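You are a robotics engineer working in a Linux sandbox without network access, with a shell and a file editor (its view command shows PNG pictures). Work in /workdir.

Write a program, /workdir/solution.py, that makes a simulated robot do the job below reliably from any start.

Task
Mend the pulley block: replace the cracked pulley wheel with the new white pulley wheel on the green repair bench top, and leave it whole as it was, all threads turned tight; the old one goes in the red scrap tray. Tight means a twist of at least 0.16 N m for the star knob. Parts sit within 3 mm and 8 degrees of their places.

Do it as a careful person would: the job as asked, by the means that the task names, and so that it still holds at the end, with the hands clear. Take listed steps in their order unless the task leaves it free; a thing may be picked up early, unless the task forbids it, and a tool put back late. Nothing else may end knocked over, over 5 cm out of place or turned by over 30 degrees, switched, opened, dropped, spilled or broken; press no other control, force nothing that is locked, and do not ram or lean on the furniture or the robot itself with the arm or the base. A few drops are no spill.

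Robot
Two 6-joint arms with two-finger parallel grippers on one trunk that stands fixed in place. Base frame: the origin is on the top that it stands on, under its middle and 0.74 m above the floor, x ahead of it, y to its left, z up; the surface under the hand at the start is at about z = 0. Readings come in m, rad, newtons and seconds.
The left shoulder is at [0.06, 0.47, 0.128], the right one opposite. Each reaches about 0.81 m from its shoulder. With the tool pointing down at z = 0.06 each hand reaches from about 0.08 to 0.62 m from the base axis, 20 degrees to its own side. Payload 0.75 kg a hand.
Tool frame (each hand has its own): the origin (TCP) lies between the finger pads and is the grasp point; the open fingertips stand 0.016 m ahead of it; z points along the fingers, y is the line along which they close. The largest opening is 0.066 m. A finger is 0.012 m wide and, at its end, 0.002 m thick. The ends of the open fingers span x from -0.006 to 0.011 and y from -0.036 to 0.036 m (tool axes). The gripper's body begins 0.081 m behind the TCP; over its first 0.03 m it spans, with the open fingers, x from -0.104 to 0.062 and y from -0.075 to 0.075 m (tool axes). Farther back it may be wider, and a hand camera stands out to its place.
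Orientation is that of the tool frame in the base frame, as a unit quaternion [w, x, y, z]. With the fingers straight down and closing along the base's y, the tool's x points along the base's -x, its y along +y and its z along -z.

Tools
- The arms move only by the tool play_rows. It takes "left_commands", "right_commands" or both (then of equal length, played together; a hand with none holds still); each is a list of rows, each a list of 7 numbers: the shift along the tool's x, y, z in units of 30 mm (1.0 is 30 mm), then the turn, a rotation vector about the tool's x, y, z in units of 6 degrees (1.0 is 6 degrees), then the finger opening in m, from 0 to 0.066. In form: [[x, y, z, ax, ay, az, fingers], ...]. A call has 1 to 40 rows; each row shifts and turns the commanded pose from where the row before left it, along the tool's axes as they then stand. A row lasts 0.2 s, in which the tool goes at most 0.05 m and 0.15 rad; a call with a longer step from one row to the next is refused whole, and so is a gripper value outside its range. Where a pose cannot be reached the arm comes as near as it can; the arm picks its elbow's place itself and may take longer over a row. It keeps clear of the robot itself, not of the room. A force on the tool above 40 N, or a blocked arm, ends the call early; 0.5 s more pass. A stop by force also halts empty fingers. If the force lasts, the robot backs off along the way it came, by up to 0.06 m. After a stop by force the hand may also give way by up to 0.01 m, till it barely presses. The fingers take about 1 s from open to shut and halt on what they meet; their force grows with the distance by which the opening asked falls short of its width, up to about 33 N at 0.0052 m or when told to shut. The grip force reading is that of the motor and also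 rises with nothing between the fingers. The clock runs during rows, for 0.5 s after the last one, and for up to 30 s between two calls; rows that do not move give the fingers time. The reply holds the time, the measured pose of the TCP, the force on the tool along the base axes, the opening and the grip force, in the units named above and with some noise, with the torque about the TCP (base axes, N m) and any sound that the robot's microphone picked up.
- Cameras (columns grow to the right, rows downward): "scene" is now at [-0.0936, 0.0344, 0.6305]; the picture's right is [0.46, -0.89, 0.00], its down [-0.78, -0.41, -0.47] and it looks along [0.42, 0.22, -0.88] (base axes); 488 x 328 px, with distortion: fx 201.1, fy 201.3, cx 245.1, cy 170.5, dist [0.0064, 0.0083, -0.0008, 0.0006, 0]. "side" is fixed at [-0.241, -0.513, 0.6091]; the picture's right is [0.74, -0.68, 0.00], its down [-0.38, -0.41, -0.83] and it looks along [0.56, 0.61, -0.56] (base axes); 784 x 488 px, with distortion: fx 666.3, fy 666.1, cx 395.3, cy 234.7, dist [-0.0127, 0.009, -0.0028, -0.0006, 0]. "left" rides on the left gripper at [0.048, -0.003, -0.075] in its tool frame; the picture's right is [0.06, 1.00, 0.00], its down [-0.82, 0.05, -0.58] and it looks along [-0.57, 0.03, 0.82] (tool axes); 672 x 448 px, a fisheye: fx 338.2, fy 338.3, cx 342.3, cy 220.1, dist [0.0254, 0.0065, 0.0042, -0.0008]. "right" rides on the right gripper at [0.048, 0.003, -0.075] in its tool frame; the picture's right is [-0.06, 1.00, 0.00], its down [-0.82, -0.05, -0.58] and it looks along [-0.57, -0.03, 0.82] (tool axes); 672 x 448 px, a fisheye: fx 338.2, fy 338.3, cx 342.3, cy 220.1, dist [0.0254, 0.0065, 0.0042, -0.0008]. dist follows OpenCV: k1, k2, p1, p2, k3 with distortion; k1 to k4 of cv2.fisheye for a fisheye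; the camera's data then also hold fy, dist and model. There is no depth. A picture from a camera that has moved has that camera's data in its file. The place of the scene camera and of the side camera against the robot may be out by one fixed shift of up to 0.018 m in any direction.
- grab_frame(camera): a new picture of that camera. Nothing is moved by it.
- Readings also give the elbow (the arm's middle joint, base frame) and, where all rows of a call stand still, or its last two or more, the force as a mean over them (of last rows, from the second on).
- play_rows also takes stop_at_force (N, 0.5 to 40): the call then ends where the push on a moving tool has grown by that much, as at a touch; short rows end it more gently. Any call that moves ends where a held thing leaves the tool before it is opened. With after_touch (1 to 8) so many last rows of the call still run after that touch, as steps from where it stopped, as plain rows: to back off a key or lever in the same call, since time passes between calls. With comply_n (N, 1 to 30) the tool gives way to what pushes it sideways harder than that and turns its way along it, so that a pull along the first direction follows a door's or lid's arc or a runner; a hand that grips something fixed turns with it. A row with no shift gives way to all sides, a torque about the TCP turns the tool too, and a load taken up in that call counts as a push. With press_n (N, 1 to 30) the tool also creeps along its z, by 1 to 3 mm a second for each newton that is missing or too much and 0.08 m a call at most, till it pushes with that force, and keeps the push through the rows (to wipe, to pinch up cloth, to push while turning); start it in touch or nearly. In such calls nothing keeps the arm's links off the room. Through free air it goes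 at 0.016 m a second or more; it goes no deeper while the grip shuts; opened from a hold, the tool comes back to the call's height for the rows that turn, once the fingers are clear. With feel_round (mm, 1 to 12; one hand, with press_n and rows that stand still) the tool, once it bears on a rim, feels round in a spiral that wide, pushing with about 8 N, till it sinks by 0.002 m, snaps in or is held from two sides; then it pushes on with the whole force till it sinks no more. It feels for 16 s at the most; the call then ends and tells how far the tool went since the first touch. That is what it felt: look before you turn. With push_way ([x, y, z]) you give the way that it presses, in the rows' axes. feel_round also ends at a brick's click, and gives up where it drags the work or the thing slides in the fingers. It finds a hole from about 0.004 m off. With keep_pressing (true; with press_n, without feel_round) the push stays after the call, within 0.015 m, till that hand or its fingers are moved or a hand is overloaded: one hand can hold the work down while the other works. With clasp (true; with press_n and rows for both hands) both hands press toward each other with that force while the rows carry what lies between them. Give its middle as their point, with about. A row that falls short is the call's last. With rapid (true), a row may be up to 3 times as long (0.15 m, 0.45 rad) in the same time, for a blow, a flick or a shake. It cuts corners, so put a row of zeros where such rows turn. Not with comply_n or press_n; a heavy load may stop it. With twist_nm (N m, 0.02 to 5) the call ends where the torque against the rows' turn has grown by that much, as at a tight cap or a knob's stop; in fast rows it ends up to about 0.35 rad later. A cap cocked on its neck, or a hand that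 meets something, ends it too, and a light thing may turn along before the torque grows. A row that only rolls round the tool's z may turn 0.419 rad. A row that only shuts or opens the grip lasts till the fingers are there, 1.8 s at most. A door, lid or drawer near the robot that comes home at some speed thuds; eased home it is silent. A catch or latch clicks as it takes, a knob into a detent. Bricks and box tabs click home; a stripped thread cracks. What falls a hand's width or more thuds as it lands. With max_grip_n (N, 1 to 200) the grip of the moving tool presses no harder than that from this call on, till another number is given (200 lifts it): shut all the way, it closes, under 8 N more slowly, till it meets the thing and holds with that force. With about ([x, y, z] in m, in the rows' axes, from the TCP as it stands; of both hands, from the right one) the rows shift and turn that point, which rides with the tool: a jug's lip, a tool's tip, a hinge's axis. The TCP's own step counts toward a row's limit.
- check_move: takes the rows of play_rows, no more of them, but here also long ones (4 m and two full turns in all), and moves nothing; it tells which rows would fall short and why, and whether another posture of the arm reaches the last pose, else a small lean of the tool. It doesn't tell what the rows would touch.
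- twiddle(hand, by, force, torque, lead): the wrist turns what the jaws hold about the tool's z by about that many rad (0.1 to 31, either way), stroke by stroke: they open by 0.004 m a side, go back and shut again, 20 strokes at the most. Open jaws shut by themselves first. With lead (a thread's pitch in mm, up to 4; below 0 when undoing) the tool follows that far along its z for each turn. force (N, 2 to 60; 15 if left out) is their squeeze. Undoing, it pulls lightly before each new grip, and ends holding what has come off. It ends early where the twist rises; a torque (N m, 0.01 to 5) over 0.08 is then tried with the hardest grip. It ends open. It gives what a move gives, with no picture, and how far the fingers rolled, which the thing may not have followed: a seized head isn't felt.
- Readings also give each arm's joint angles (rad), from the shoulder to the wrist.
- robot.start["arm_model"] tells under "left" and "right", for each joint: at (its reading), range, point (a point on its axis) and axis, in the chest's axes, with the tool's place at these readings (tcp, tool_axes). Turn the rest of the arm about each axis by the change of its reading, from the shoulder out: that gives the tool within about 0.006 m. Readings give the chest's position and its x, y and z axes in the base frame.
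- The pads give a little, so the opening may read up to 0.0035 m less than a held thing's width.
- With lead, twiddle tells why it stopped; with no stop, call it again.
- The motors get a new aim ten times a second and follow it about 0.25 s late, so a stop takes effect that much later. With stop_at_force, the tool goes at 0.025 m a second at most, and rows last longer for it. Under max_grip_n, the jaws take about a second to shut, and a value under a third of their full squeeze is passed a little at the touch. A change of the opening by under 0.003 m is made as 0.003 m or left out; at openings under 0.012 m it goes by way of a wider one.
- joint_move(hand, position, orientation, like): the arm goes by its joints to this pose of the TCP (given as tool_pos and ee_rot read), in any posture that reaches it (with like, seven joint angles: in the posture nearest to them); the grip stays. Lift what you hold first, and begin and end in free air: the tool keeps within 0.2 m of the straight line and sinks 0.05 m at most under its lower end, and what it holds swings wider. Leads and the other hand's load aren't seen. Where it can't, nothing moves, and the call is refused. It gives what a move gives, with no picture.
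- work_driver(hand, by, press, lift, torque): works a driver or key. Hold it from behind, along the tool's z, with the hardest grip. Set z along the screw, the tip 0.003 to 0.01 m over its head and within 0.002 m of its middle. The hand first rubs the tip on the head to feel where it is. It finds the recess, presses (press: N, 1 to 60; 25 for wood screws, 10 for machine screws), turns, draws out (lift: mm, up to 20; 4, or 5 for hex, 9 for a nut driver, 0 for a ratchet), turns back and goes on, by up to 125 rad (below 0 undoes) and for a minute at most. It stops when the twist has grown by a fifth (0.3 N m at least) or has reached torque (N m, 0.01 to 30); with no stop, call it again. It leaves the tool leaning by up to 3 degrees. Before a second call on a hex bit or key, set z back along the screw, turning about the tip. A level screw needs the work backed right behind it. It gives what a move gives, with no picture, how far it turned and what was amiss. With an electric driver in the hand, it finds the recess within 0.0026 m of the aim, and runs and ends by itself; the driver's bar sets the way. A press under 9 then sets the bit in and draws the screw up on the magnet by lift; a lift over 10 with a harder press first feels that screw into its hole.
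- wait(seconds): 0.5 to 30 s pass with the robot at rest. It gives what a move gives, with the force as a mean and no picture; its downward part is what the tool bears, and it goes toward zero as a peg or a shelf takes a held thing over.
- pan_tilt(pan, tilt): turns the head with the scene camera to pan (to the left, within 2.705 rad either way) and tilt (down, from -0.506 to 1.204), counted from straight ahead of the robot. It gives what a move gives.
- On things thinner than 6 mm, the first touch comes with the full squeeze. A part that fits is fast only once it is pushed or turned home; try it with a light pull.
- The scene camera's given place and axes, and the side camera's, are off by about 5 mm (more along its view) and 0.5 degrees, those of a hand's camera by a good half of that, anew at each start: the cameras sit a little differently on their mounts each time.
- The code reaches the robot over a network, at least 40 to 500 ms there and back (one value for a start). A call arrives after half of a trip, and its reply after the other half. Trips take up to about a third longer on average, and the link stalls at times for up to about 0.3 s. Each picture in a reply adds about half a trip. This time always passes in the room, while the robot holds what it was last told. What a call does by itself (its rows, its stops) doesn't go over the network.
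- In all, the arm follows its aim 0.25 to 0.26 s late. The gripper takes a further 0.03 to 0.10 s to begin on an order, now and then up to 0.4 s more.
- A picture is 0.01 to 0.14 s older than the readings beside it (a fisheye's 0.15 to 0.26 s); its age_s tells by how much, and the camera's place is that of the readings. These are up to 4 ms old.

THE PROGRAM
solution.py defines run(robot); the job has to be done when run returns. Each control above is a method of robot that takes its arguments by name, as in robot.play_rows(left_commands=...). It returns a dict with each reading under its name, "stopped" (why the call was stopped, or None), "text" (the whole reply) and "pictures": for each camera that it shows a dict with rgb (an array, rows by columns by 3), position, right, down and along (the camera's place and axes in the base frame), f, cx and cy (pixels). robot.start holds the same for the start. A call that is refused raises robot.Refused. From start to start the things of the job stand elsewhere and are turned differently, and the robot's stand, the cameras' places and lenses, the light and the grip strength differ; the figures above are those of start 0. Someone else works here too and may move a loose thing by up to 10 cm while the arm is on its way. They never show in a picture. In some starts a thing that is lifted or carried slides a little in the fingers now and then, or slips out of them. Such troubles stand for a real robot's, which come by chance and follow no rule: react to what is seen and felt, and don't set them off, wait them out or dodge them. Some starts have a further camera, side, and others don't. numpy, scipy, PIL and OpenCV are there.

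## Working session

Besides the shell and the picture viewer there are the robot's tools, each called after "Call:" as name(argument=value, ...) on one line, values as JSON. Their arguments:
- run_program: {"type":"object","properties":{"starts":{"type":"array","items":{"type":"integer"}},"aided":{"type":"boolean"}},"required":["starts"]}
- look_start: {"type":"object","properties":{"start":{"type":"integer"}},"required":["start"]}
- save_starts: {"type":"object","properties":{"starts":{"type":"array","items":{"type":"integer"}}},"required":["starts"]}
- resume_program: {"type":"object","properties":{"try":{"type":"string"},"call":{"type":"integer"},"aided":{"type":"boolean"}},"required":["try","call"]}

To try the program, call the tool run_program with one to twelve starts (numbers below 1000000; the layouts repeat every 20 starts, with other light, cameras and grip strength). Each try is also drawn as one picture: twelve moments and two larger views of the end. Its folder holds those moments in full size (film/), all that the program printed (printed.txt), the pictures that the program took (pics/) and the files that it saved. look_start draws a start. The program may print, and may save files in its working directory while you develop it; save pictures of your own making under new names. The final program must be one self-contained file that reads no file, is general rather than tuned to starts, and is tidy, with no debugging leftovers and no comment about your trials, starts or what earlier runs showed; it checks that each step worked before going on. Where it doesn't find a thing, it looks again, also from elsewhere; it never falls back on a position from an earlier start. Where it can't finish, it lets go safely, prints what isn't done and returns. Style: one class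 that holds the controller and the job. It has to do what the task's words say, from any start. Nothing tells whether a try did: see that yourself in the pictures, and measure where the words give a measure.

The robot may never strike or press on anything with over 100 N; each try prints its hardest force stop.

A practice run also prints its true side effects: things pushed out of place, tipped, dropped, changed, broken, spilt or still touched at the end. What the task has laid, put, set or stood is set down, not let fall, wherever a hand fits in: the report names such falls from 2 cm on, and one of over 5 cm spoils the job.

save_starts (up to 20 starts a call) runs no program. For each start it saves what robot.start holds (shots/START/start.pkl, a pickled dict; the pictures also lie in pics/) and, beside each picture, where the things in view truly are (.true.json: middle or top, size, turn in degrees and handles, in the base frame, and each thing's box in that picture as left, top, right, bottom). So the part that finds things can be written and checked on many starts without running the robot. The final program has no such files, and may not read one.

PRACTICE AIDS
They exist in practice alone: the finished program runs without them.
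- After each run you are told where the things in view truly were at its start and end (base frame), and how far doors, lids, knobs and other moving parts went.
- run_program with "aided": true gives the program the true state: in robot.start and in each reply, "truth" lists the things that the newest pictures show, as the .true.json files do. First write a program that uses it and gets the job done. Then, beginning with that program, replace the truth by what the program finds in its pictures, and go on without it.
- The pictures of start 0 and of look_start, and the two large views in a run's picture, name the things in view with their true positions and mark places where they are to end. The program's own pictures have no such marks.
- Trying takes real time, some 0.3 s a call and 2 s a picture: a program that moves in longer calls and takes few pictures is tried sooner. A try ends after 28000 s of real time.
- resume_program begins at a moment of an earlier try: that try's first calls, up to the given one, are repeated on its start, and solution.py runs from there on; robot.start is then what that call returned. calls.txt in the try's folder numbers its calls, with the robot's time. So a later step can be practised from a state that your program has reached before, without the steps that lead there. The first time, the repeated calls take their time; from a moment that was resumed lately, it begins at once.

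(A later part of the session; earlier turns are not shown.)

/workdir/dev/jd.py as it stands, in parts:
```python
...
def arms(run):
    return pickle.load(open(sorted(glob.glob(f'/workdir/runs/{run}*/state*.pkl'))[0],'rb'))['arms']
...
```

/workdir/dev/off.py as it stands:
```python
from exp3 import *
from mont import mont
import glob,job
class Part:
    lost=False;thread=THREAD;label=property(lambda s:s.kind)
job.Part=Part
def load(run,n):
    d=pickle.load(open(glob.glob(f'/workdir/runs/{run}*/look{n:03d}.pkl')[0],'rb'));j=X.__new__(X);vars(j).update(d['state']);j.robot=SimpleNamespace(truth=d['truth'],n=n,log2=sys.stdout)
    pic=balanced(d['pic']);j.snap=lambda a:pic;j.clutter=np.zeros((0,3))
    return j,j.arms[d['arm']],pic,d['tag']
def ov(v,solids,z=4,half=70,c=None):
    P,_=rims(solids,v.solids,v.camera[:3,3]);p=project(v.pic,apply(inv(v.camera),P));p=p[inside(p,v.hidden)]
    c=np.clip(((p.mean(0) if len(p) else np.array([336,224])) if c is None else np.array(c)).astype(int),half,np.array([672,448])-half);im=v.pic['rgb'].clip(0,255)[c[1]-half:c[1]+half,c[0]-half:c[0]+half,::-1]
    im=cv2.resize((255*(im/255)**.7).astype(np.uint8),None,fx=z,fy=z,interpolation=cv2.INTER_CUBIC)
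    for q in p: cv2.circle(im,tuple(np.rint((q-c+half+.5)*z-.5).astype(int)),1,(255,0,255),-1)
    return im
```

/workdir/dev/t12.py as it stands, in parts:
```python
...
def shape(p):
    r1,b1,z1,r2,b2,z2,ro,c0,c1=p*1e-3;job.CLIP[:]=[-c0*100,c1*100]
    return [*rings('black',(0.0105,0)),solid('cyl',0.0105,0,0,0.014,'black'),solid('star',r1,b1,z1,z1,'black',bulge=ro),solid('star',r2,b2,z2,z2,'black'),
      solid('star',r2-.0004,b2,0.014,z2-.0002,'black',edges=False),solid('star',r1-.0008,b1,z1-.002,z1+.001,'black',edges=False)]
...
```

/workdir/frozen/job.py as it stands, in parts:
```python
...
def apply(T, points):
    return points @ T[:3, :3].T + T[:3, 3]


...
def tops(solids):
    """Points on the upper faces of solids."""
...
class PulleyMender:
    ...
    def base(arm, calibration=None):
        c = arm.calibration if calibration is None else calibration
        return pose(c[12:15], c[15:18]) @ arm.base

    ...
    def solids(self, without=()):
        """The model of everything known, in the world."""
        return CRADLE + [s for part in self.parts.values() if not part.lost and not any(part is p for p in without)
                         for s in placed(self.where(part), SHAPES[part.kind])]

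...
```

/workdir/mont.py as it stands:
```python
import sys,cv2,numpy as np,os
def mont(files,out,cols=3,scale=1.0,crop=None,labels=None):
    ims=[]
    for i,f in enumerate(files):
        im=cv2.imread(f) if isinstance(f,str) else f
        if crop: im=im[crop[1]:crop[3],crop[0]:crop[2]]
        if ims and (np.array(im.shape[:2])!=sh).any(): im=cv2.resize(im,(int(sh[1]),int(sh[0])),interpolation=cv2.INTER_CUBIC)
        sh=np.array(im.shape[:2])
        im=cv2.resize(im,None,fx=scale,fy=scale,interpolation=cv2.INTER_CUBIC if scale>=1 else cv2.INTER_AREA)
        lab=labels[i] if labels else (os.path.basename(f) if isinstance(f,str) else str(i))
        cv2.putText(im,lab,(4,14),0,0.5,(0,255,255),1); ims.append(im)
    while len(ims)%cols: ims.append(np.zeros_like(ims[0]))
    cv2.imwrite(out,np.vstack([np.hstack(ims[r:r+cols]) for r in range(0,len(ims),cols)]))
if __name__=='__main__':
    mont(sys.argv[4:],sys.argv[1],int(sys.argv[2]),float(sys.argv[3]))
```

Call:
run_program(starts=[81,82,83,84,85,86,87,88,89,90], aided=true)

```text
start 81: the program ran to its end; ended at 1109 s after 580 calls; force stops 0; side effects: none; picture: runs/027_start81/film.png
truly, at the start (base frame, m): white pulley wheel middle [0.25, 0.101, 0.037], turned -90.0 degrees; white pulley wheel middle [0.351, 0.064, 0.009], turned 30.0 degrees; cover plate middle [0.25, 0.058, 0.058], turned -90.0 degrees; thick washer middle [0.25, 0.101, 0.066], turned -90.0 degrees; thick washer middle [0.25, 0.015, 0.066], turned -90.0 degrees; star knob middle [0.25, 0.101, 0.084], turned -90.0 degrees; star knob middle [0.25, 0.015, 0.084], turned -90.0 degrees; cracked pulley wheel middle [0.25, 0.015, 0.037], turned -90.0 degrees; red scrap tray top [0.135, -0.131, 0.004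], turned -85.0 degrees; pulley leaflet middle [0.559, -0.046, 0.133], turned -76.0 degrees; axle plate middle [0.25, 0.058, 0.047], turned -90.0 degrees; tap body middle [0.318, -0.312, 0.032], turned -90.0 degrees; valve stem middle [0.23, -0.287, 0.041], turned -90.0 degrees; red scrap tray middle [0.135, -0.131, 0.016], turned -85.0 degrees; valve stem middle [0.23, -0.332, 0.041], turned -90.0 degrees; black gasket middle [0.23, -0.374, 0.039], turned -90.0 degrees
truly, at the end (base frame, m): white pulley wheel middle [0.25, 0.101, 0.037], turned -90.0 degrees; white pulley wheel middle [0.25, 0.015, 0.037], turned -33.0 degrees; cover plate middle [0.251, 0.058, 0.058], turned -90.0 degrees; thick washer middle [0.251, 0.101, 0.066], turned 149.0 degrees; thick washer middle [0.25, 0.015, 0.066], turned -53.0 degrees; star knob middle [0.25, 0.101, 0.084], turned 91.0 degrees; star knob middle [0.25, 0.015, 0.084], turned 92.0 degrees; cracked pulley wheel middle [0.135, -0.127, 0.013], turned -106.0 degrees; red scrap tray top [0.135, -0.131, 0.004], turned -85.0 degrees; black gasket middle [0.23, -0.374, 0.039], turned -90.0 degrees; black gasket middle [0.23, -0.416, 0.039], turned -90.0 degrees; tap body middle [0.318, -0.392, 0.032], turned -90.0 degrees; valve stem middle [0.23, -0.332, 0.041], turned -90.0 degrees; tap body middle [0.318, -0.312, 0.032], turned -90.0 degrees; valve stem middle [0.23, -0.287, 0.041], turned -90.0 degrees; red scrap tray middle [0.135, -0.131, 0.016], turned -85.0 degrees
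truly, parts that move: yellow welcome box lid flap turns from 90 (shut) to 0 (open) degrees: 0 at the start, 0 to 0 on the way, 0 at the end
Trying again, because the knob slipped out of the fingers.
Trying again, because the washer slipped out of the fingers.
Trying again, because the washer slipped out of the fingers.
Trying again, because the cover slipped out of the fingers.
Trying again, because the spacer slipped out of the fingers.
Trying again, because the cracked wheel slipped out of the fingers.
Trying again, because the new wheel slipped out of the fingers.
Trying again, because the knob slipped out of the fingers.
DONE

start 82: the program ran to its end; ended at 1379 s after 684 calls; force stops 0; side effects: none; picture: runs/027_start82/film.png
truly, at the start (base frame, m): white pulley wheel middle [0.25, 0.101, 0.037], turned -90.0 degrees; white pulley wheel middle [0.154, 0.154, 0.009], turned 176.0 degrees; cover plate middle [0.25, 0.058, 0.058], turned -90.0 degrees; thick washer middle [0.25, 0.101, 0.066], turned -90.0 degrees; thick washer middle [0.25, 0.015, 0.066], turned -90.0 degrees; star knob middle [0.25, 0.101, 0.084], turned -90.0 degrees; star knob middle [0.25, 0.015, 0.084], turned -90.0 degrees; cracked pulley wheel middle [0.25, 0.015, 0.037], turned -90.0 degrees; red scrap tray top [0.134, -0.154, 0.004], turned -87.0 degrees; pulley leaflet middle [0.543, 0.145, 0.133], turned -86.0 degrees; axle plate middle [0.25, 0.058, 0.047], turned -90.0 degrees; tap body middle [0.318, -0.312, 0.032], turned -90.0 degrees; valve stem middle [0.23, -0.287, 0.041], turned -90.0 degrees; red scrap tray middle [0.134, -0.154, 0.016], turned -87.0 degrees; valve stem middle [0.23, -0.332, 0.041], turned -90.0 degrees; black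 gasket middle [0.23, -0.374, 0.039], turned -90.0 degrees
truly, at the end (base frame, m): white pulley wheel middle [0.25, 0.101, 0.037], turned -90.0 degrees; white pulley wheel middle [0.249, 0.014, 0.037], turned 108.0 degrees; cover plate middle [0.25, 0.058, 0.058], turned -90.0 degrees; thick washer middle [0.251, 0.101, 0.066], turned -121.0 degrees; thick washer middle [0.25, 0.015, 0.066], turned -119.0 degrees; star knob middle [0.25, 0.101, 0.084], turned 92.0 degrees; star knob middle [0.25, 0.015, 0.084], turned -94.0 degrees; cracked pulley wheel middle [0.136, -0.158, 0.013], turned -105.0 degrees; red scrap tray top [0.137, -0.155, 0.004], turned -87.0 degrees; black gasket middle [0.23, -0.374, 0.039], turned -90.0 degrees; black gasket middle [0.23, -0.416, 0.039], turned -90.0 degrees; tap body middle [0.318, -0.392, 0.032], turned -90.0 degrees; valve stem middle [0.23, -0.332, 0.041], turned -90.0 degrees; tap body middle [0.318, -0.312, 0.032], turned -90.0 degrees; valve stem middle [0.23, -0.287, 0.041], turned -90.0 degrees; red scrap tray middle [0.137, -0.155, 0.016], turned -87.0 degrees
truly, parts that move: yellow welcome box lid flap turns from 90 (shut) to 0 (open) degrees: 0 at the start, 0 to 0 on the way, 0 at the end
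Trying again, because the knob slipped out of the fingers.
Trying again, because the knob slipped out of the fingers.
Trying again, because the washer slipped out of the fingers.
Trying again, because the spacer slipped out of the fingers.
Trying again, because the cracked wheel slipped out of the fingers.
Trying again, because the new wheel slipped out of the fingers.
Trying again, because the cover slipped out of the fingers.
Trying again, because the washer slipped out of the fingers.
Trying again, because the knob slipped out of the fingers.
DONE

start 83: the program ran to its end; ended at 1000 s after 466 calls; force stops 0; side effects: none; picture: runs/027_start83/film.png
truly, at the start (base frame, m): white pulley wheel middle [0.25, 0.1, 0.037], turned -90.0 degrees; white pulley wheel middle [0.368, 0.028, 0.009], turned 66.0 degrees; cover plate middle [0.25, 0.057, 0.058], turned -90.0 degrees; thick washer middle [0.25, 0.1, 0.066], turned -90.0 degrees; thick washer middle [0.25, 0.014, 0.066], turned -90.0 degrees; star knob middle [0.25, 0.1, 0.084], turned -90.0 degrees; star knob middle [0.25, 0.014, 0.084], turned -90.0 degrees; cracked pulley wheel middle [0.25, 0.015, 0.037], turned -90.0 degrees; red scrap tray top [0.343, -0.144, 0.004], turned -75.0 degrees; axle plate middle [0.25, 0.057, 0.047], turned -90.0 degrees; red scrap tray middle [0.343, -0.144, 0.016], turned -75.0 degrees; valve stem middle [0.23, -0.288, 0.041], turned -90.0 degrees; pulley leaflet middle [0.556, -0.073, 0.133], turned -97.0 degrees; tap body middle [0.318, -0.312, 0.032], turned -90.0 degrees; valve stem middle [0.23, -0.333, 0.041], turned -90.0 degrees; black gasket middle [0.23, -0.374, 0.039], turned -90.0 degrees
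truly, at the end (base frame, m): white pulley wheel middle [0.25, 0.101, 0.037], turned -90.0 degrees; white pulley wheel middle [0.249, 0.015, 0.037], turned 50.0 degrees; cover plate middle [0.25, 0.058, 0.058], turned -90.0 degrees; thick washer middle [0.25, 0.101, 0.066], turned -123.0 degrees; thick washer middle [0.25, 0.015, 0.066], turned -75.0 degrees; star knob middle [0.25, 0.101, 0.084], turned 89.0 degrees; star knob middle [0.25, 0.015, 0.084], turned 88.0 degrees; cracked pulley wheel middle [0.342, -0.144, 0.013], turned -136.0 degrees; red scrap tray top [0.343, -0.144, 0.004], turned -75.0 degrees; black gasket middle [0.23, -0.416, 0.039], turned -90.0 degrees; black gasket middle [0.23, -0.374, 0.039], turned -90.0 degrees; tap body middle [0.318, -0.392, 0.032], turned -90.0 degrees; valve stem middle [0.23, -0.333, 0.041], turned -90.0 degrees; tap body middle [0.318, -0.312, 0.032], turned -90.0 degrees; valve stem middle [0.23, -0.288, 0.041], turned -90.0 degrees; red scrap tray middle [0.343, -0.144, 0.016], turned -75.0 degrees
truly, parts that move: yellow welcome box lid flap turns from 90 (shut) to 0 (open) degrees: 0 at the start, 0 to 0 on the way, 0 at the end
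Trying again, because the cracked wheel slipped out of the fingers.
Trying again, because the spacer slipped out of the fingers.
Trying again, because the cover slipped out of the fingers.
Trying again, because the knob slipped out of the fingers.
DONE

start 84: the program ran to its end; ended at 1268 s after 637 calls; force stops 0; side effects: none; picture: runs/027_start84/film.png
truly, at the start (base frame, m): white pulley wheel middle [0.25, 0.051, 0.037], turned -90.0 degrees; white pulley wheel middle [0.231, 0.201, 0.009], turned -165.0 degrees; cover plate middle [0.25, 0.008, 0.058], turned -90.0 degrees; thick washer middle [0.25, 0.051, 0.066], turned -90.0 degrees; thick washer middle [0.25, -0.035, 0.066], turned -90.0 degrees; star knob middle [0.25, 0.051, 0.084], turned -90.0 degrees; star knob middle [0.25, -0.035, 0.084], turned -90.0 degrees; cracked pulley wheel middle [0.25, -0.035, 0.037], turned -90.0 degrees; red scrap tray top [0.32, -0.211, 0.004], turned -119.0 degrees; red scrap tray middle [0.32, -0.211, 0.016], turned -119.0 degrees; axle plate middle [0.25, 0.008, 0.047], turned -90.0 degrees; valve stem middle [0.23, -0.337, 0.041], turned -90.0 degrees; tap body middle [0.318, -0.362, 0.032], turned -90.0 degrees; valve stem middle [0.23, -0.382, 0.041], turned -90.0 degrees; pulley leaflet middle [0.622, 0.016, 0.133], turned -89.0 degrees; black gasket middle [0.23, -0.424, 0.039], turned -90.0 degrees
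truly, at the end (base frame, m): white pulley wheel middle [0.251, 0.051, 0.037], turned -91.0 degrees; white pulley wheel middle [0.25, -0.035, 0.037], turned 163.0 degrees; cover plate middle [0.25, 0.008, 0.058], turned -90.0 degrees; thick washer middle [0.25, 0.051, 0.066], turned 6.0 degrees; thick washer middle [0.25, -0.035, 0.066], turned -77.0 degrees; star knob middle [0.25, 0.051, 0.084], turned 150.0 degrees; star knob middle [0.25, -0.035, 0.084], turned 33.0 degrees; cracked pulley wheel middle [0.319, -0.212, 0.013], turned -136.0 degrees; red scrap tray top [0.32, -0.211, 0.004], turned -119.0 degrees; black gasket middle [0.23, -0.424, 0.039], turned -90.0 degrees; valve stem middle [0.23, -0.382, 0.041], turned -90.0 degrees; tap body middle [0.318, -0.362, 0.032], turned -90.0 degrees; valve stem middle [0.23, -0.337, 0.041], turned -90.0 degrees; tap body middle [0.318, -0.442, 0.032], turned -90.0 degrees; black gasket middle [0.23, -0.466, 0.039], turned -90.0 degrees; red scrap tray middle [0.32, -0.211, 0.016], turned -119.0 degrees
truly, parts that move: yellow welcome box lid flap turns from 90 (shut) to 0 (open) degrees: 0 at the start, 0 to 0 on the way, 0 at the end
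Trying again, because the knob slipped out of the fingers.
Trying again, because the washer slipped out of the fingers.
Trying again, because the washer slipped out of the fingers.
Trying again, because the cracked wheel slipped out of the fingers.
Trying again, because the knob slipped out of the fingers.
Trying again, because a knob sits askew in the fingers.
Trying again, because the knob slipped out of the fingers.
DONE

start 85: the program ran to its end; ended at 189 s after 74 calls; force stops 0; side effects: pb knob is still touched; picture: runs/027_start85/film.png
truly, at the start (base frame, m): white pulley wheel middle [0.25, 0.1, 0.037], turned -90.0 degrees; white pulley wheel middle [0.085, 0.223, 0.009], turned 138.0 degrees; cover plate middle [0.25, 0.057, 0.058], turned -90.0 degrees; thick washer middle [0.25, 0.1, 0.066], turned -90.0 degrees; thick washer middle [0.25, 0.014, 0.066], turned -90.0 degrees; star knob middle [0.25, 0.1, 0.084], turned -90.0 degrees; star knob middle [0.25, 0.014, 0.084], turned -90.0 degrees; cracked pulley wheel middle [0.25, 0.015, 0.037], turned -90.0 degrees; red scrap tray top [0.22, -0.137, 0.004], turned -97.0 degrees; pulley leaflet middle [0.478, 0.069, 0.133], turned -80.0 degrees; red scrap tray middle [0.22, -0.137, 0.016], turned -97.0 degrees; tap body middle [0.318, -0.312, 0.032], turned -90.0 degrees; valve stem middle [0.23, -0.288, 0.041], turned -90.0 degrees; axle plate middle [0.25, 0.057, 0.047], turned -90.0 degrees; valve stem middle [0.23, -0.333, 0.041], turned -90.0 degrees; black gasket middle [0.23, -0.374, 0.039], turned -90.0 degrees
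truly, at the end (base frame, m): white pulley wheel middle [0.25, 0.1, 0.037], turned -90.0 degrees; white pulley wheel middle [0.085, 0.223, 0.009], turned 138.0 degrees; cover plate middle [0.25, 0.057, 0.058], turned -90.0 degrees; thick washer middle [0.25, 0.1, 0.066], turned -90.0 degrees; thick washer middle [0.25, 0.014, 0.066], turned -90.0 degrees; star knob middle [0.25, 0.1, 0.084], turned -90.0 degrees; star knob middle [0.189, -0.012, 0.126], turned -82.0 degrees; cracked pulley wheel middle [0.25, 0.014, 0.037], turned -90.0 degrees; red scrap tray top [0.22, -0.137, 0.004], turned -97.0 degrees; axle plate middle [0.25, 0.057, 0.047], turned -90.0 degrees; black gasket middle [0.23, -0.374, 0.039], turned -90.0 degrees; black gasket middle [0.23, -0.416, 0.039], turned -90.0 degrees; tap body middle [0.318, -0.392, 0.032], turned -90.0 degrees; red scrap tray middle [0.22, -0.137, 0.016], turned -97.0 degrees; valve stem middle [0.23, -0.333, 0.041], turned -90.0 degrees; tap body middle [0.318, -0.312, 0.032], turned -90.0 degrees
Trying again, because the knob slipped out of the fingers.
Trying again, because a place is out of reach of the left arm.
Trying again, because a place is out of reach of the left arm.
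Trying again, because a place is out of reach of the left arm.
Trying again, because a place is out of reach of the left arm.
GAVE UP that went wrong five times

start 86: the program ran to its end; ended at 686 s after 328 calls; force stops 0; side effects: pb wheel old is still touched; picture: runs/027_start86/film.png
truly, at the start (base frame, m): white pulley wheel middle [0.25, 0.101, 0.037], turned -90.0 degrees; white pulley wheel middle [0.338, 0.063, 0.009], turned 82.0 degrees; cover plate middle [0.25, 0.058, 0.058], turned -90.0 degrees; thick washer middle [0.25, 0.101, 0.066], turned -90.0 degrees; thick washer middle [0.25, 0.015, 0.066], turned -90.0 degrees; star knob middle [0.25, 0.101, 0.084], turned -90.0 degrees; star knob middle [0.25, 0.015, 0.084], turned -90.0 degrees; cracked pulley wheel middle [0.25, 0.015, 0.037], turned -90.0 degrees; red scrap tray top [0.382, -0.168, 0.004], turned -90.0 degrees; axle plate middle [0.25, 0.058, 0.047], turned -90.0 degrees; red scrap tray middle [0.382, -0.168, 0.016], turned -90.0 degrees; pulley leaflet middle [0.541, 0.13, 0.133], turned -88.0 degrees; tap body middle [0.318, -0.312, 0.032], turned -90.0 degrees; valve stem middle [0.23, -0.287, 0.041], turned -90.0 degrees; valve stem middle [0.23, -0.332, 0.041], turned -90.0 degrees; black gasket middle [0.23, -0.374, 0.039], turned -90.0 degrees
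truly, at the end (base frame, m): 
Trying again, because the cover slipped out of the fingers.
Trying again, because the cracked wheel slipped out of the fingers.
Trying again, because there is no room on the bench.
Trying again, because there is no room on the bench.
Trying again, because there is no room on the bench.
Trying again, because there is no room on the bench.
GAVE UP that went wrong five times

start 87: the program ran to its end; ended at 1424 s after 635 calls; force stops 0; side effects: none; picture: runs/027_start87/film.png
truly, at the start (base frame, m): white pulley wheel middle [0.25, 0.101, 0.037], turned -90.0 degrees; white pulley wheel middle [0.239, 0.262, 0.009], turned -50.0 degrees; cover plate middle [0.25, 0.058, 0.058], turned -90.0 degrees; thick washer middle [0.25, 0.101, 0.066], turned -90.0 degrees; thick washer middle [0.25, 0.015, 0.066], turned -90.0 degrees; star knob middle [0.25, 0.101, 0.084], turned -90.0 degrees; star knob middle [0.25, 0.015, 0.084], turned -90.0 degrees; cracked pulley wheel middle [0.25, 0.015, 0.037], turned -90.0 degrees; red scrap tray top [0.347, -0.186, 0.004], turned -114.0 degrees; red scrap tray middle [0.347, -0.186, 0.016], turned -114.0 degrees; valve stem middle [0.23, -0.287, 0.041], turned -90.0 degrees; tap body middle [0.318, -0.312, 0.032], turned -90.0 degrees; pulley leaflet middle [0.517, 0.189, 0.133], turned -94.0 degrees; axle plate middle [0.25, 0.058, 0.047], turned -90.0 degrees; valve stem middle [0.23, -0.332, 0.041], turned -90.0 degrees; black gasket middle [0.23, -0.374, 0.039], turned -90.0 degrees
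truly, at the end (base frame, m): white pulley wheel middle [0.251, 0.101, 0.037], turned -90.0 degrees; white pulley wheel middle [0.25, 0.015, 0.037], turned -96.0 degrees; cover plate middle [0.251, 0.058, 0.058], turned -90.0 degrees; thick washer middle [0.251, 0.101, 0.066], turned -85.0 degrees; thick washer middle [0.25, 0.015, 0.066], turned -11.0 degrees; star knob middle [0.25, 0.101, 0.084], turned -151.0 degrees; star knob middle [0.25, 0.015, 0.084], turned -34.0 degrees; cracked pulley wheel middle [0.348, -0.182, 0.013], turned -135.0 degrees; red scrap tray top [0.347, -0.186, 0.004], turned -114.0 degrees; black gasket middle [0.23, -0.416, 0.039], turned -90.0 degrees; black gasket middle [0.23, -0.374, 0.039], turned -90.0 degrees; tap body middle [0.318, -0.392, 0.032], turned -90.0 degrees; valve stem middle [0.23, -0.332, 0.041], turned -90.0 degrees; tap body middle [0.318, -0.312, 0.032], turned -90.0 degrees; valve stem middle [0.23, -0.287, 0.041], turned -90.0 degrees; red scrap tray middle [0.347, -0.186, 0.016], turned -114.0 degrees
truly, parts that move: yellow welcome box lid flap turns from 90 (shut) to 0 (open) degrees: 0 at the start, 0 to 0 on the way, 0 at the end
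Trying again, because the knob slipped out of the fingers.
Trying again, because the washer slipped out of the fingers.
Trying again, because the cracked wheel slipped out of the fingers.
Trying again, because the washer slipped out of the fingers.
Trying again, because the washer slipped out of the fingers.
Trying again, because the knob slipped out of the fingers.
Trying again, because the knob slipped out of the fingers.
DONE

start 88: the program ran to its end; ended at 1116 s after 558 calls; force stops 0; side effects: none; picture: runs/027_start88/film.png
truly, at the start (base frame, m): white pulley wheel middle [0.25, 0.15, 0.037], turned -90.0 degrees; white pulley wheel middle [0.288, 0.356, 0.009], turned 81.0 degrees; cover plate middle [0.25, 0.107, 0.058], turned -90.0 degrees; thick washer middle [0.25, 0.15, 0.066], turned -90.0 degrees; thick washer middle [0.25, 0.064, 0.066], turned -90.0 degrees; star knob middle [0.25, 0.15, 0.084], turned -90.0 degrees; star knob middle [0.25, 0.064, 0.084], turned -90.0 degrees; cracked pulley wheel middle [0.25, 0.065, 0.037], turned -90.0 degrees; red scrap tray top [0.149, -0.088, 0.004], turned -117.0 degrees; pulley leaflet middle [0.544, 0.09, 0.133], turned -91.0 degrees; axle plate middle [0.25, 0.107, 0.047], turned -90.0 degrees; tap body middle [0.318, -0.262, 0.032], turned -90.0 degrees; valve stem middle [0.23, -0.238, 0.041], turned -90.0 degrees; red scrap tray middle [0.149, -0.088, 0.016], turned -117.0 degrees; valve stem middle [0.23, -0.283, 0.041], turned -90.0 degrees; tap body middle [0.318, -0.342, 0.032], turned -90.0 degrees
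truly, at the end (base frame, m): white pulley wheel middle [0.251, 0.151, 0.037], turned -90.0 degrees; white pulley wheel middle [0.25, 0.064, 0.037], turned -27.0 degrees; cover plate middle [0.251, 0.108, 0.058], turned -90.0 degrees; thick washer middle [0.251, 0.151, 0.066], turned -144.0 degrees; thick washer middle [0.25, 0.065, 0.066], turned -75.0 degrees; star knob middle [0.25, 0.151, 0.084], turned 154.0 degrees; star knob middle [0.25, 0.065, 0.084], turned -95.0 degrees; cracked pulley wheel middle [0.15, -0.089, 0.013], turned 30.0 degrees; red scrap tray top [0.149, -0.089, 0.004], turned -117.0 degrees; black gasket middle [0.23, -0.366, 0.039], turned -90.0 degrees; tap body middle [0.318, -0.342, 0.032], turned -90.0 degrees; black gasket middle [0.23, -0.324, 0.039], turned -90.0 degrees; valve stem middle [0.23, -0.283, 0.041], turned -90.0 degrees; tap body middle [0.318, -0.262, 0.032], turned -90.0 degrees; valve stem middle [0.23, -0.238, 0.041], turned -90.0 degrees; axle plate middle [0.25, 0.108, 0.047], turned -90.0 degrees
Trying again, because the knob slipped out of the fingers.
Trying again, because the new wheel slipped out of the fingers.
Trying again, because the spacer slipped out of the fingers.
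Trying again, because the washer slipped out of the fingers.
Trying again, because the washer slipped out of the fingers.
DONE

start 89: the program ran to its end; ended at 1035 s after 475 calls; force stops 0; side effects: none; picture: runs/027_start89/film.png
truly, at the start (base frame, m): white pulley wheel middle [0.25, 0.1, 0.037], turned -90.0 degrees; white pulley wheel middle [0.114, 0.335, 0.009], turned -32.0 degrees; cover plate middle [0.25, 0.057, 0.058], turned -90.0 degrees; thick washer middle [0.25, 0.1, 0.066], turned -90.0 degrees; thick washer middle [0.25, 0.014, 0.066], turned -90.0 degrees; star knob middle [0.25, 0.1, 0.084], turned -90.0 degrees; star knob middle [0.25, 0.014, 0.084], turned -90.0 degrees; cracked pulley wheel middle [0.25, 0.015, 0.037], turned -90.0 degrees; red scrap tray top [0.169, -0.146, 0.004], turned -105.0 degrees; axle plate middle [0.25, 0.057, 0.047], turned -90.0 degrees; pulley leaflet middle [0.499, 0.063, 0.133], turned -100.0 degrees; red scrap tray middle [0.169, -0.146, 0.016], turned -105.0 degrees; tap body middle [0.318, -0.312, 0.032], turned -90.0 degrees; valve stem middle [0.23, -0.288, 0.041], turned -90.0 degrees; valve stem middle [0.23, -0.333, 0.041], turned -90.0 degrees; black gasket middle [0.23, -0.374, 0.039], turned -90.0 degrees
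truly, at the end (base frame, m): white pulley wheel middle [0.25, 0.101, 0.037], turned -91.0 degrees; white pulley wheel middle [0.25, 0.015, 0.037], turned -62.0 degrees; cover plate middle [0.25, 0.057, 0.058], turned -90.0 degrees; thick washer middle [0.25, 0.101, 0.066], turned -90.0 degrees; thick washer middle [0.25, 0.015, 0.066], turned -75.0 degrees; star knob middle [0.25, 0.101, 0.084], turned 86.0 degrees; star knob middle [0.25, 0.015, 0.084], turned 147.0 degrees; cracked pulley wheel middle [0.168, -0.148, 0.013], turned -104.0 degrees; red scrap tray top [0.171, -0.147, 0.004], turned -105.0 degrees; black gasket middle [0.23, -0.374, 0.039], turned -90.0 degrees; black gasket middle [0.23, -0.416, 0.039], turned -90.0 degrees; tap body middle [0.318, -0.392, 0.032], turned -90.0 degrees; valve stem middle [0.23, -0.333, 0.041], turned -90.0 degrees; tap body middle [0.318, -0.312, 0.032], turned -90.0 degrees; valve stem middle [0.23, -0.288, 0.041], turned -90.0 degrees; red scrap tray middle [0.171, -0.147, 0.016], turned -105.0 degrees
Trying again, because the washer slipped out of the fingers.
Trying again, because the cover slipped out of the fingers.
Trying again, because the new wheel slipped out of the fingers.
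Trying again, because the cover slipped out of the fingers.
DONE

start 90: the program ran to its end; ended at 962 s after 527 calls; force stops 0; side effects: none; picture: runs/027_start90/film.png
truly, at the start (base frame, m): white pulley wheel middle [0.25, 0.1, 0.037], turned -90.0 degrees; white pulley wheel middle [0.363, 0.075, 0.009], turned 56.0 degrees; cover plate middle [0.25, 0.057, 0.058], turned -90.0 degrees; thick washer middle [0.25, 0.1, 0.066], turned -90.0 degrees; thick washer middle [0.25, 0.014, 0.066], turned -90.0 degrees; star knob middle [0.25, 0.1, 0.084], turned -90.0 degrees; star knob middle [0.25, 0.014, 0.084], turned -90.0 degrees; cracked pulley wheel middle [0.25, 0.015, 0.037], turned -90.0 degrees; red scrap tray top [0.185, -0.157, 0.004], turned -114.0 degrees; pulley leaflet middle [0.529, 0.137, 0.133], turned -87.0 degrees; red scrap tray middle [0.185, -0.157, 0.016], turned -114.0 degrees; tap body middle [0.318, -0.312, 0.032], turned -90.0 degrees; valve stem middle [0.23, -0.288, 0.041], turned -90.0 degrees; axle plate middle [0.25, 0.057, 0.047], turned -90.0 degrees; valve stem middle [0.23, -0.333, 0.041], turned -90.0 degrees; black gasket middle [0.23, -0.374, 0.039], turned -90.0 degrees
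truly, at the end (base frame, m): brass spacer middle [0.25, 0.1, 0.05], turned -89.0 degrees; white pulley wheel middle [0.25, 0.1, 0.037], turned -90.0 degrees; white pulley wheel middle [0.25, 0.014, 0.037], turned 52.0 degrees; cover plate middle [0.25, 0.056, 0.058], turned -90.0 degrees; thick washer middle [0.075, 0.147, 0.004], turned -104.0 degrees; thick washer middle [0.094, 0.012, 0.004], turned 21.0 degrees; star knob middle [0.234, 0.241, 0.014], turned 149.0 degrees; star knob middle [0.319, 0.218, 0.014], turned 59.0 degrees; cracked pulley wheel middle [0.203, -0.15, 0.013], turned -104.0 degrees; red scrap tray top [0.186, -0.154, 0.004], turned -114.0 degrees; red scrap tray middle [0.186, -0.154, 0.016], turned -114.0 degrees; valve stem middle [0.23, -0.288, 0.041], turned -90.0 degrees; valve stem middle [0.23, -0.333, 0.041], turned -90.0 degrees; tap body middle [0.318, -0.312, 0.032], turned -90.0 degrees; axle plate middle [0.25, 0.057, 0.047], turned -90.0 degrees; black gasket middle [0.23, -0.374, 0.039], turned -90.0 degrees
truly, parts that move: yellow welcome box lid flap turns from 90 (shut) to 0 (open) degrees: 0 at the start, 0 to 0 on the way, 0 at the end
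Trying again, because the knob slipped out of the fingers.
Trying again, because the washer slipped out of the fingers.
Trying again, because the cover slipped out of the fingers.
Trying again, because the spacer slipped out of the fingers.
Trying again, because the new wheel slipped out of the fingers.
Trying again, because the cover slipped out of the fingers.
Trying again, because the fingers did not get down round the washer.
Trying again, because the washer slipped out of the fingers.
Trying again, because the washer slipped out of the fingers.
Trying again, because the washer slipped out of the fingers.
Trying again, because the washer slipped out of the fingers.
GAVE UP that went wrong five times
```

```bash
cd /workdir; K='DROP|LYING|FOUND|FAILED|places|stands|stray|tipped|ROOM|LOST|SEARCH|MISPL|dragged|FREE'; echo == 85; tail -22 runs/027_start85/log.txt | cut -c1-200; echo == 86; grep -A40 'DROP cracked' runs/027_start86/log.txt | cut -c1-200; grep MISPL runs/027_start86/log.txt; echo == 90;  tail -75 runs/027_start90/log.txt | cut -c1-220 | grep -v places
```

```text
== 85
  38 stroke -5.25 True turns 3.57 off [-0.04 -1.25  1.67] w 0.0349 Fz 4.8 Tz -0.06
  40 stroke -5.25 True turns 2.74 off [ 0.02 -1.05  2.69] w 0.0347 Fz 2.8 Tz -0.06
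  42 stroke -5.25 True turns 1.91 off [-0.05 -1.35  1.01] w 0.0349 Fz -0.1 Tz -0.04
  44 stroke -5.25 True turns 1.07 off [-0.    0.32  2.15] w 0.0347 Fz 0.8 Tz -0.04
  46 stroke -5.24 True turns 0.24 off [-0.02 -0.71  2.81] w 0.0349 Fz 4.1 Tz -0.06
  48 stroke -5.24 True turns -0.59 off [ 0.01 -0.65  0.91] w 0.0349 Fz 1.2 Tz 0.0
  49 gripped knob [-0.79  0.   24.62] tcp [  0.08 -43.53 104.7 ] w 0.0346 F [-1.7, 4.3, -1.9] q6 2.6
  50 pull error -0.7 F -3.0
  50 fast False
  51 DROP knob 64
  52 LOST knob [-69.27 -22.33  68.26] stopped: the held thing left the tool (test)
  52 FREE HANDS
  54 SEARCH knob
  60 places 3 [[-60.0, -70.0, 16.0], [-167.0, 168.0, 16.0]]
  66 LYING knob views 3 overlap 0.85 middle [-54.18 -68.41  19.7 ] tilt 90 az 9 low -0.0 cpu 0.4 TRUTH [([-1, 41, 85], 0), ([-63, -70, 19], 90)]
  66 stands False [0.28, 0.29, 0.43]
  66 stray room 8.4
  72 picked stray, lean 1 tcp [-50.29 -67.73  67.58] w 0.0386 F [0.1, -0.8, -4.2] q6 1.41
  72 SEARCH FAILED a place is out of reach of the left arm [([-1, 41, 85], 0), ([-63, -71, 63], 90)]
  72 FREE HANDS
  73 FREE HANDS
  74 FREE HANDS
== 86
  231 DROP cracked wheel 84
  232 LOST cracked wheel [ 45.49 -92.7   99.2 ] stopped: the held thing left the tool (test)
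  232 FREE HANDS
  235 SEARCH cracked wheel
  242 places 3 [[63.0, 2.0, 22.0], [175.0, -181.0, 28.0]]
  248 LYING cracked views 3 overlap 0.84 middle [57.17 12.63 21.78] tilt 30 az 173 low 0.0 cpu 0.2 TRUTH []
  248 stands False [0.35, 0.45, 0.33]
  248 stray room -3.5
  249 drag move tcp [61.67 10.14 82.08] w 0.0 F [1.2, -0.4, 2.2] q6 0.4
  250 drag move tcp [63.11  8.24 52.45] w 0.0 F [0.9, -0.5, 15.3] q6 0.41
  251 drag move tcp [62.72 49.82 39.6 ] w 0.0 F [4.7, -7.0, -2.1] q6 0.36
  252 drag move tcp [61.27 51.89 83.54] w 0.0 F [0.9, -0.6, -3.4] q6 0.36
  252 dragged [61.26 52.1  14.69]
  258 places 3 [[61.0, 40.0, 10.0], [-1.0, -66.0, 16.0], [82.0, -216.0, 34.0]]
  258 LYING cracked views 3 overlap 0.91 middle [59.01 37.32  8.2 ] tilt 0 az 0 low 0.0 cpu 0.2 TRUTH []
  258 stands True [0.79, 0.74, 0.77]
  258 NO ROOM cracked wheel [58.84 37.86 -1.53]
  258 stray room -1.0
  259 drag move tcp [61.85 39.77 65.99] w 0.0 F [-0.9, 1.8, 1.5] q6 1.16
  260 drag move tcp [62.55 36.54 34.27] w 0.0 F [0.9, -1.6, 11.6] q6 1.16
  261 drag move tcp [63.44 71.71 33.75] w 0.0 F [3.1, -6.5, 6.9] q6 1.1
  262 drag move tcp [64.49 78.92 67.  ] w 0.0 F [0.6, -0.3, -4.6] q6 1.11
  262 dragged [58.84 77.86 -1.53]
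  268 places 3 [[62.0, 75.0, 10.0], [3.0, -16.0, 34.0], [3.0, -67.0, 16.0]]
  268 LYING cracked views 3 overlap 0.92 middle [60.34 71.91  8.2 ] tilt 0 az 0 low 0.0 cpu 0.2 TRUTH []
  268 stands True [0.79, 0.75, 0.79]
  268 FOUND cracked wheel  [60.68 72.21 -1.75] []
  270 locate cracked wheel True [60.12 71.99 -1.19] change [-0.56 -0.22  0.56  0.  ] [0.88]
  270 NO ROOM cracked wheel [60.12 71.99 -1.19]
  272 locate cracked wheel True [60.08 72.17 -1.39] change [-0.04  0.18 -0.2   0.  ] [0.89]
  272 NO ROOM cracked wheel [60.08 72.17 -1.39]
  274 locate cracked wheel True [60.17 72.24 -1.11] change [0.08 0.07 0.27 0.  ] [0.9]
  277 gripped cracked wheel [ 5.96  0.   18.17] tcp [65.89 70.81 17.08] w 0.0577 F [1.5, -2.4, 1.9] q6 0.59
  277 FREE HANDS
  280 held cracked wheel [ 5.22  0.06 17.43] change [ 0.74  0.06  0.74  0.    2.98 -0.  ] foot [-196.35  114.85   38.93] [0.97]
  282 set down 0.2 tcp [-191.67  112.13   17.65] w 0.0577 F [0.7, 1.3, 15.5] q6 1.48
  286 locate cracked wheel True [-196.53  111.35   -0.4 ] change [ 0.34 -0.92 -0.4   0.  ] [0.89]
  289 locate cracked wheel True [-196.21  111.61   -0.46] change [ 0.32  0.26 -0.06  0.  ] [0.81]
  296 gripped cracked wheel [ 5.8   0.   18.02] tcp [-191.84  107.81   17.57] w 0.0577 F [-0.3, 3.1, 0.3] q6 0.7
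  296 FREE HANDS
  299 held cracked wheel [ 4.76  0.1  16.65] change [ 1.04  0.1   1.36 -0.   -0.08 -0.  ] foot [-199.23  114.51   40.91] [0.98]
  220 MISPLACED tray [ 131.37 -226.02    0.  ] -> [ 224.56 -214.25    0.  ]
== 90
  357 plate [-0.48  0.41  1.44] [0.86]
  357 seat share [0.55]
  357 CHECKPOINT 9 put_back ['spacer'] clock 701.0 wall 1164
  359 locate cover True [-103.24  101.27    0.49] change [ 0.18  0.33 -0.    1.1 ] [0.86]
  363 gripped cover [ 4.78  0.   19.37] tcp [-103.35   96.59   19.89] w 0.0317 F [1.4, -1.9, 1.3] q6 -0.23
  363 DROP cover 66
  364 LOST cover [-66.01  64.74  62.91] stopped: the held thing left the tool (test)
  364 FREE HANDS
  367 SEARCH cover
  379 LYING cover views 3 overlap 0.94 middle [-92.51  84.99   4.  ] tilt 0 az 0 low 0.0 cpu 1.2 TRUTH [([-98, 85, 6], 0)]
  379 stands True [0.88, 0.9, 0.61]
  379 FOUND cover  [-92.54  85.3   -0.27] [([-98, 85, 6], 0)]
  381 plate [-0.2   0.26 -0.6 ] [0.84]
  383 locate cover True [-91.86  85.94   0.48] change [0.68 0.64 0.75 1.5 ] [0.88]
  390 gripped cover [ 6.41  0.   17.82] tcp [-92.08  79.62  18.33] w 0.0317 F [-1.1, 3.2, 0.1] q6 -0.26
  393 held cover [ 6.41  0.02 17.59] change [-0.    0.02  0.23 -0.    3.67  1.79] foot [-1.28 -1.81 90.6 ] [0.85]
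  401 threaded -0.2 [0. 0.] tcp [ 0.53 -8.96 99.84] w 0.0317 F [0.0, -0.9, 16.1] q6 -0.4
  402 held cover [ 6.47 -0.01 17.46] change [-0.06 -0.02  0.13 -0.    8.94 -0.03] foot [ 0.61 -2.74 82.29] [0.84]
  405 held cover [ 6.46  0.01 17.46] change [ 0.01  0.02  0.   -0.    1.1   0.05] foot [-0.62  1.38 89.05] [0.83]
  409 threaded 5.2 [0.  1.5] tcp [-1.02 -5.23 94.33] w 0.0317 F [0.3, -1.2, 2.0] q6 -0.41
  410 held cover [ 6.53  0.02 17.39] change [-0.07  0.01  0.06 -0.    0.58 -0.23] foot [-0.99  1.08 76.85] [0.83]
  412 set down 0.9 tcp [ 0.3  -6.48 72.37] w 0.0317 F [0.7, 0.1, 1.4] q6 -0.41
  416 plate [-0.39 -0.43  0.2 ] [0.74]
  416 seat share [0.97]
  416 CHECKPOINT 10 put_back ['cover'] clock 782.7 wall 1300
  418 locate washer True [-156.05  -44.55   -0.  ] change [-64.33  -1.88   0.67   1.85] [0.0, 0.6, 0.0]
  418 NO ROOM washer [-156.05  -44.55   -0.  ]
  418 SEARCH washer
  427 LYING washer views 3 overlap 0.80 middle [ -64.05 -212.33   17.  ] tilt 0 az 0 low 13.1 cpu 0.1 TRUTH [([-181, 90, 6], 0), ([-162, -45, 6], 0)]
  427 stands False [0.67, 0.55, 0.6]
  427 stray room -6.1
  439 picked stray, lean 1 tcp [ -59.17 -211.6    39.27] w 0.0454 F [-2.1, -5.0, 21.2] q6 1.45
  439 SEARCH FAILED the fingers did not get down round the washer [([-181, 90, 6], 0), ([-162, -45, 6], 0)]
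  439 FREE HANDS
  442 SEARCH washer
  448 LYING washer views 3 overlap 0.81 middle [ -65.14 -216.01   18.  ] tilt 0 az 0 low 14.1 cpu 0.1 TRUTH [([-181, 90, 6], 0), ([-162, -45, 6], 0)]
  448 stands True [0.58, 0.67, 0.62]
  448 NO ROOM washer [ -66.07 -219.33   19.13]
  448 stray room 30.5
  461 LOST washer [ -64.73 -221.15   61.67] None
  461 picked stray, lean 0 tcp [ -64.1  -215.55   81.85] w 0.0 F [0.5, 0.3, -3.3] q6 -0.01
  461 SEARCH FAILED the washer slipped out of the fingers [([-181, 90, 6], 0), ([-162, -45, 6], 0)]
  461 FREE HANDS
  463 SEARCH washer
  469 LYING washer views 3 overlap 0.79 middle [ -59.21 -218.22   18.  ] tilt 0 az 0 low 14.1 cpu 0.1 TRUTH [([-181, 90, 6], 0), ([-162, -45, 6], 0)]
  469 stands True [0.72, 0.65, 0.51]
  469 NO ROOM washer [ -57.06 -219.88   19.11]
  469 stray room 28.2
  483 LOST washer [ -57.37 -220.99   62.23] None
  483 picked stray, lean 0 tcp [ -59.98 -216.07   82.32] w 0.0 F [0.1, -0.5, -3.4] q6 -1.11
  483 SEARCH FAILED the washer slipped out of the fingers [([-181, 90, 6], 0), ([-162, -45, 6], 0)]
  483 FREE HANDS
  485 SEARCH washer
  491 LYING washer views 3 overlap 0.81 middle [ -55.53 -213.63   18.  ] tilt 0 az 0 low 14.1 cpu 0.1 TRUTH [([-181, 90, 6], 0), ([-162, -45, 6], 0)]
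  491 stands True [0.68, 0.68, 0.55]
  491 NO ROOM washer [ -56.89 -216.76   19.15]
  491 stray room 23.8
  506 LOST washer [ -56.7  -217.97   60.77] None
  506 picked stray, lean 0 tcp [ -54.86 -212.64   80.79] w 0.0 F [0.1, 0.4, -3.6] q6 0.01
  506 SEARCH FAILED the washer slipped out of the fingers [([-181, 90, 6], 0), ([-162, -45, 6], 0)]
  506 FREE HANDS
  508 SEARCH washer
  514 LYING washer views 3 overlap 0.81 middle [ -53.02 -214.29   18.  ] tilt 0 az 0 low 14.1 cpu 0.1 TRUTH [([-181, 90, 6], 0), ([-162, -45, 6], 0)]
  514 stands True [0.63, 0.68, 0.68]
  514 NO ROOM washer [ -51.32 -216.32   19.1 ]
  514 stray room 25.7
  527 LOST washer [ -51.   -216.05   60.48] None
  527 picked stray, lean 0 tcp [ -53.46 -212.23   80.49] w 0.0 F [0.0, 0.9, -3.3] q6 -1.14
  527 SEARCH FAILED the washer slipped out of the fingers [([-181, 90, 6], 0), ([-162, -45, 6], 0)]
```

```bash
cd /workdir/dev && python - <<'EOF'
from off import *
j,a,pic,tag=load('027_start90',418)
A=(255*(pic['rgb'].clip(0,255)[...,::-1]/255)**.7).astype(np.uint8)
st=pickle.load(open('/workdir/runs/027_start90/state416.pkl','rb'));vars(j).update(st)
def chart(j):
    m=np.dstack([j.bare.astype(np.uint8)*110]*3);m=cv2.resize(m,None,fx=4,fy=4,interpolation=cv2.INTER_NEAREST)
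    px=lambda p:(int((p[1]/MAP_CELL+len(j.bare)//2+.5)*4),int((p[0]/MAP_CELL+len(j.bare)//2+.5)*4))
    for p in j.clutter: cv2.circle(m,px(p),1,(0,0,int(min(255,80+p[2]*1500))),-1)
    for p in tops(j.solids()): cv2.circle(m,px(p),1,(0,255,0),-1)
    for a in j.arms.values():
        for r in (0.2,0.545): cv2.circle(m,px(apply(j.base(a),a.pivots[0])),int(r/MAP_CELL*4),(255,200,0),1)
    return m[::-1,::-1].copy()
B=chart(j);cv2.circle(B,(0,0),1,(0,0,0))
j2=load('027_start86',299)[0];j2.clutter=pickle.load(open(sorted(glob.glob('/workdir/runs/027_start86/state*'))[-1],'rb'))['clutter'];C=chart(j2)
S=cv2.imread(sorted(glob.glob('/workdir/runs/027_start90/film/*'))[0]);print(S.shape,sorted(glob.glob('/workdir/runs/027_start90/film/*'))[:3])
top=np.hstack([A,cv2.resize(S,(B.shape[1]*2-672,448))])
cv2.imwrite('/workdir/view/a.png',np.vstack([top,np.hstack([B,C])]))
EOF
```

```text
(400, 640, 3) ['/workdir/runs/027_start90/film/00_0s.png', '/workdir/runs/027_start90/film/01_32s.png', '/workdir/runs/027_start90/film/02_75s.png']
```

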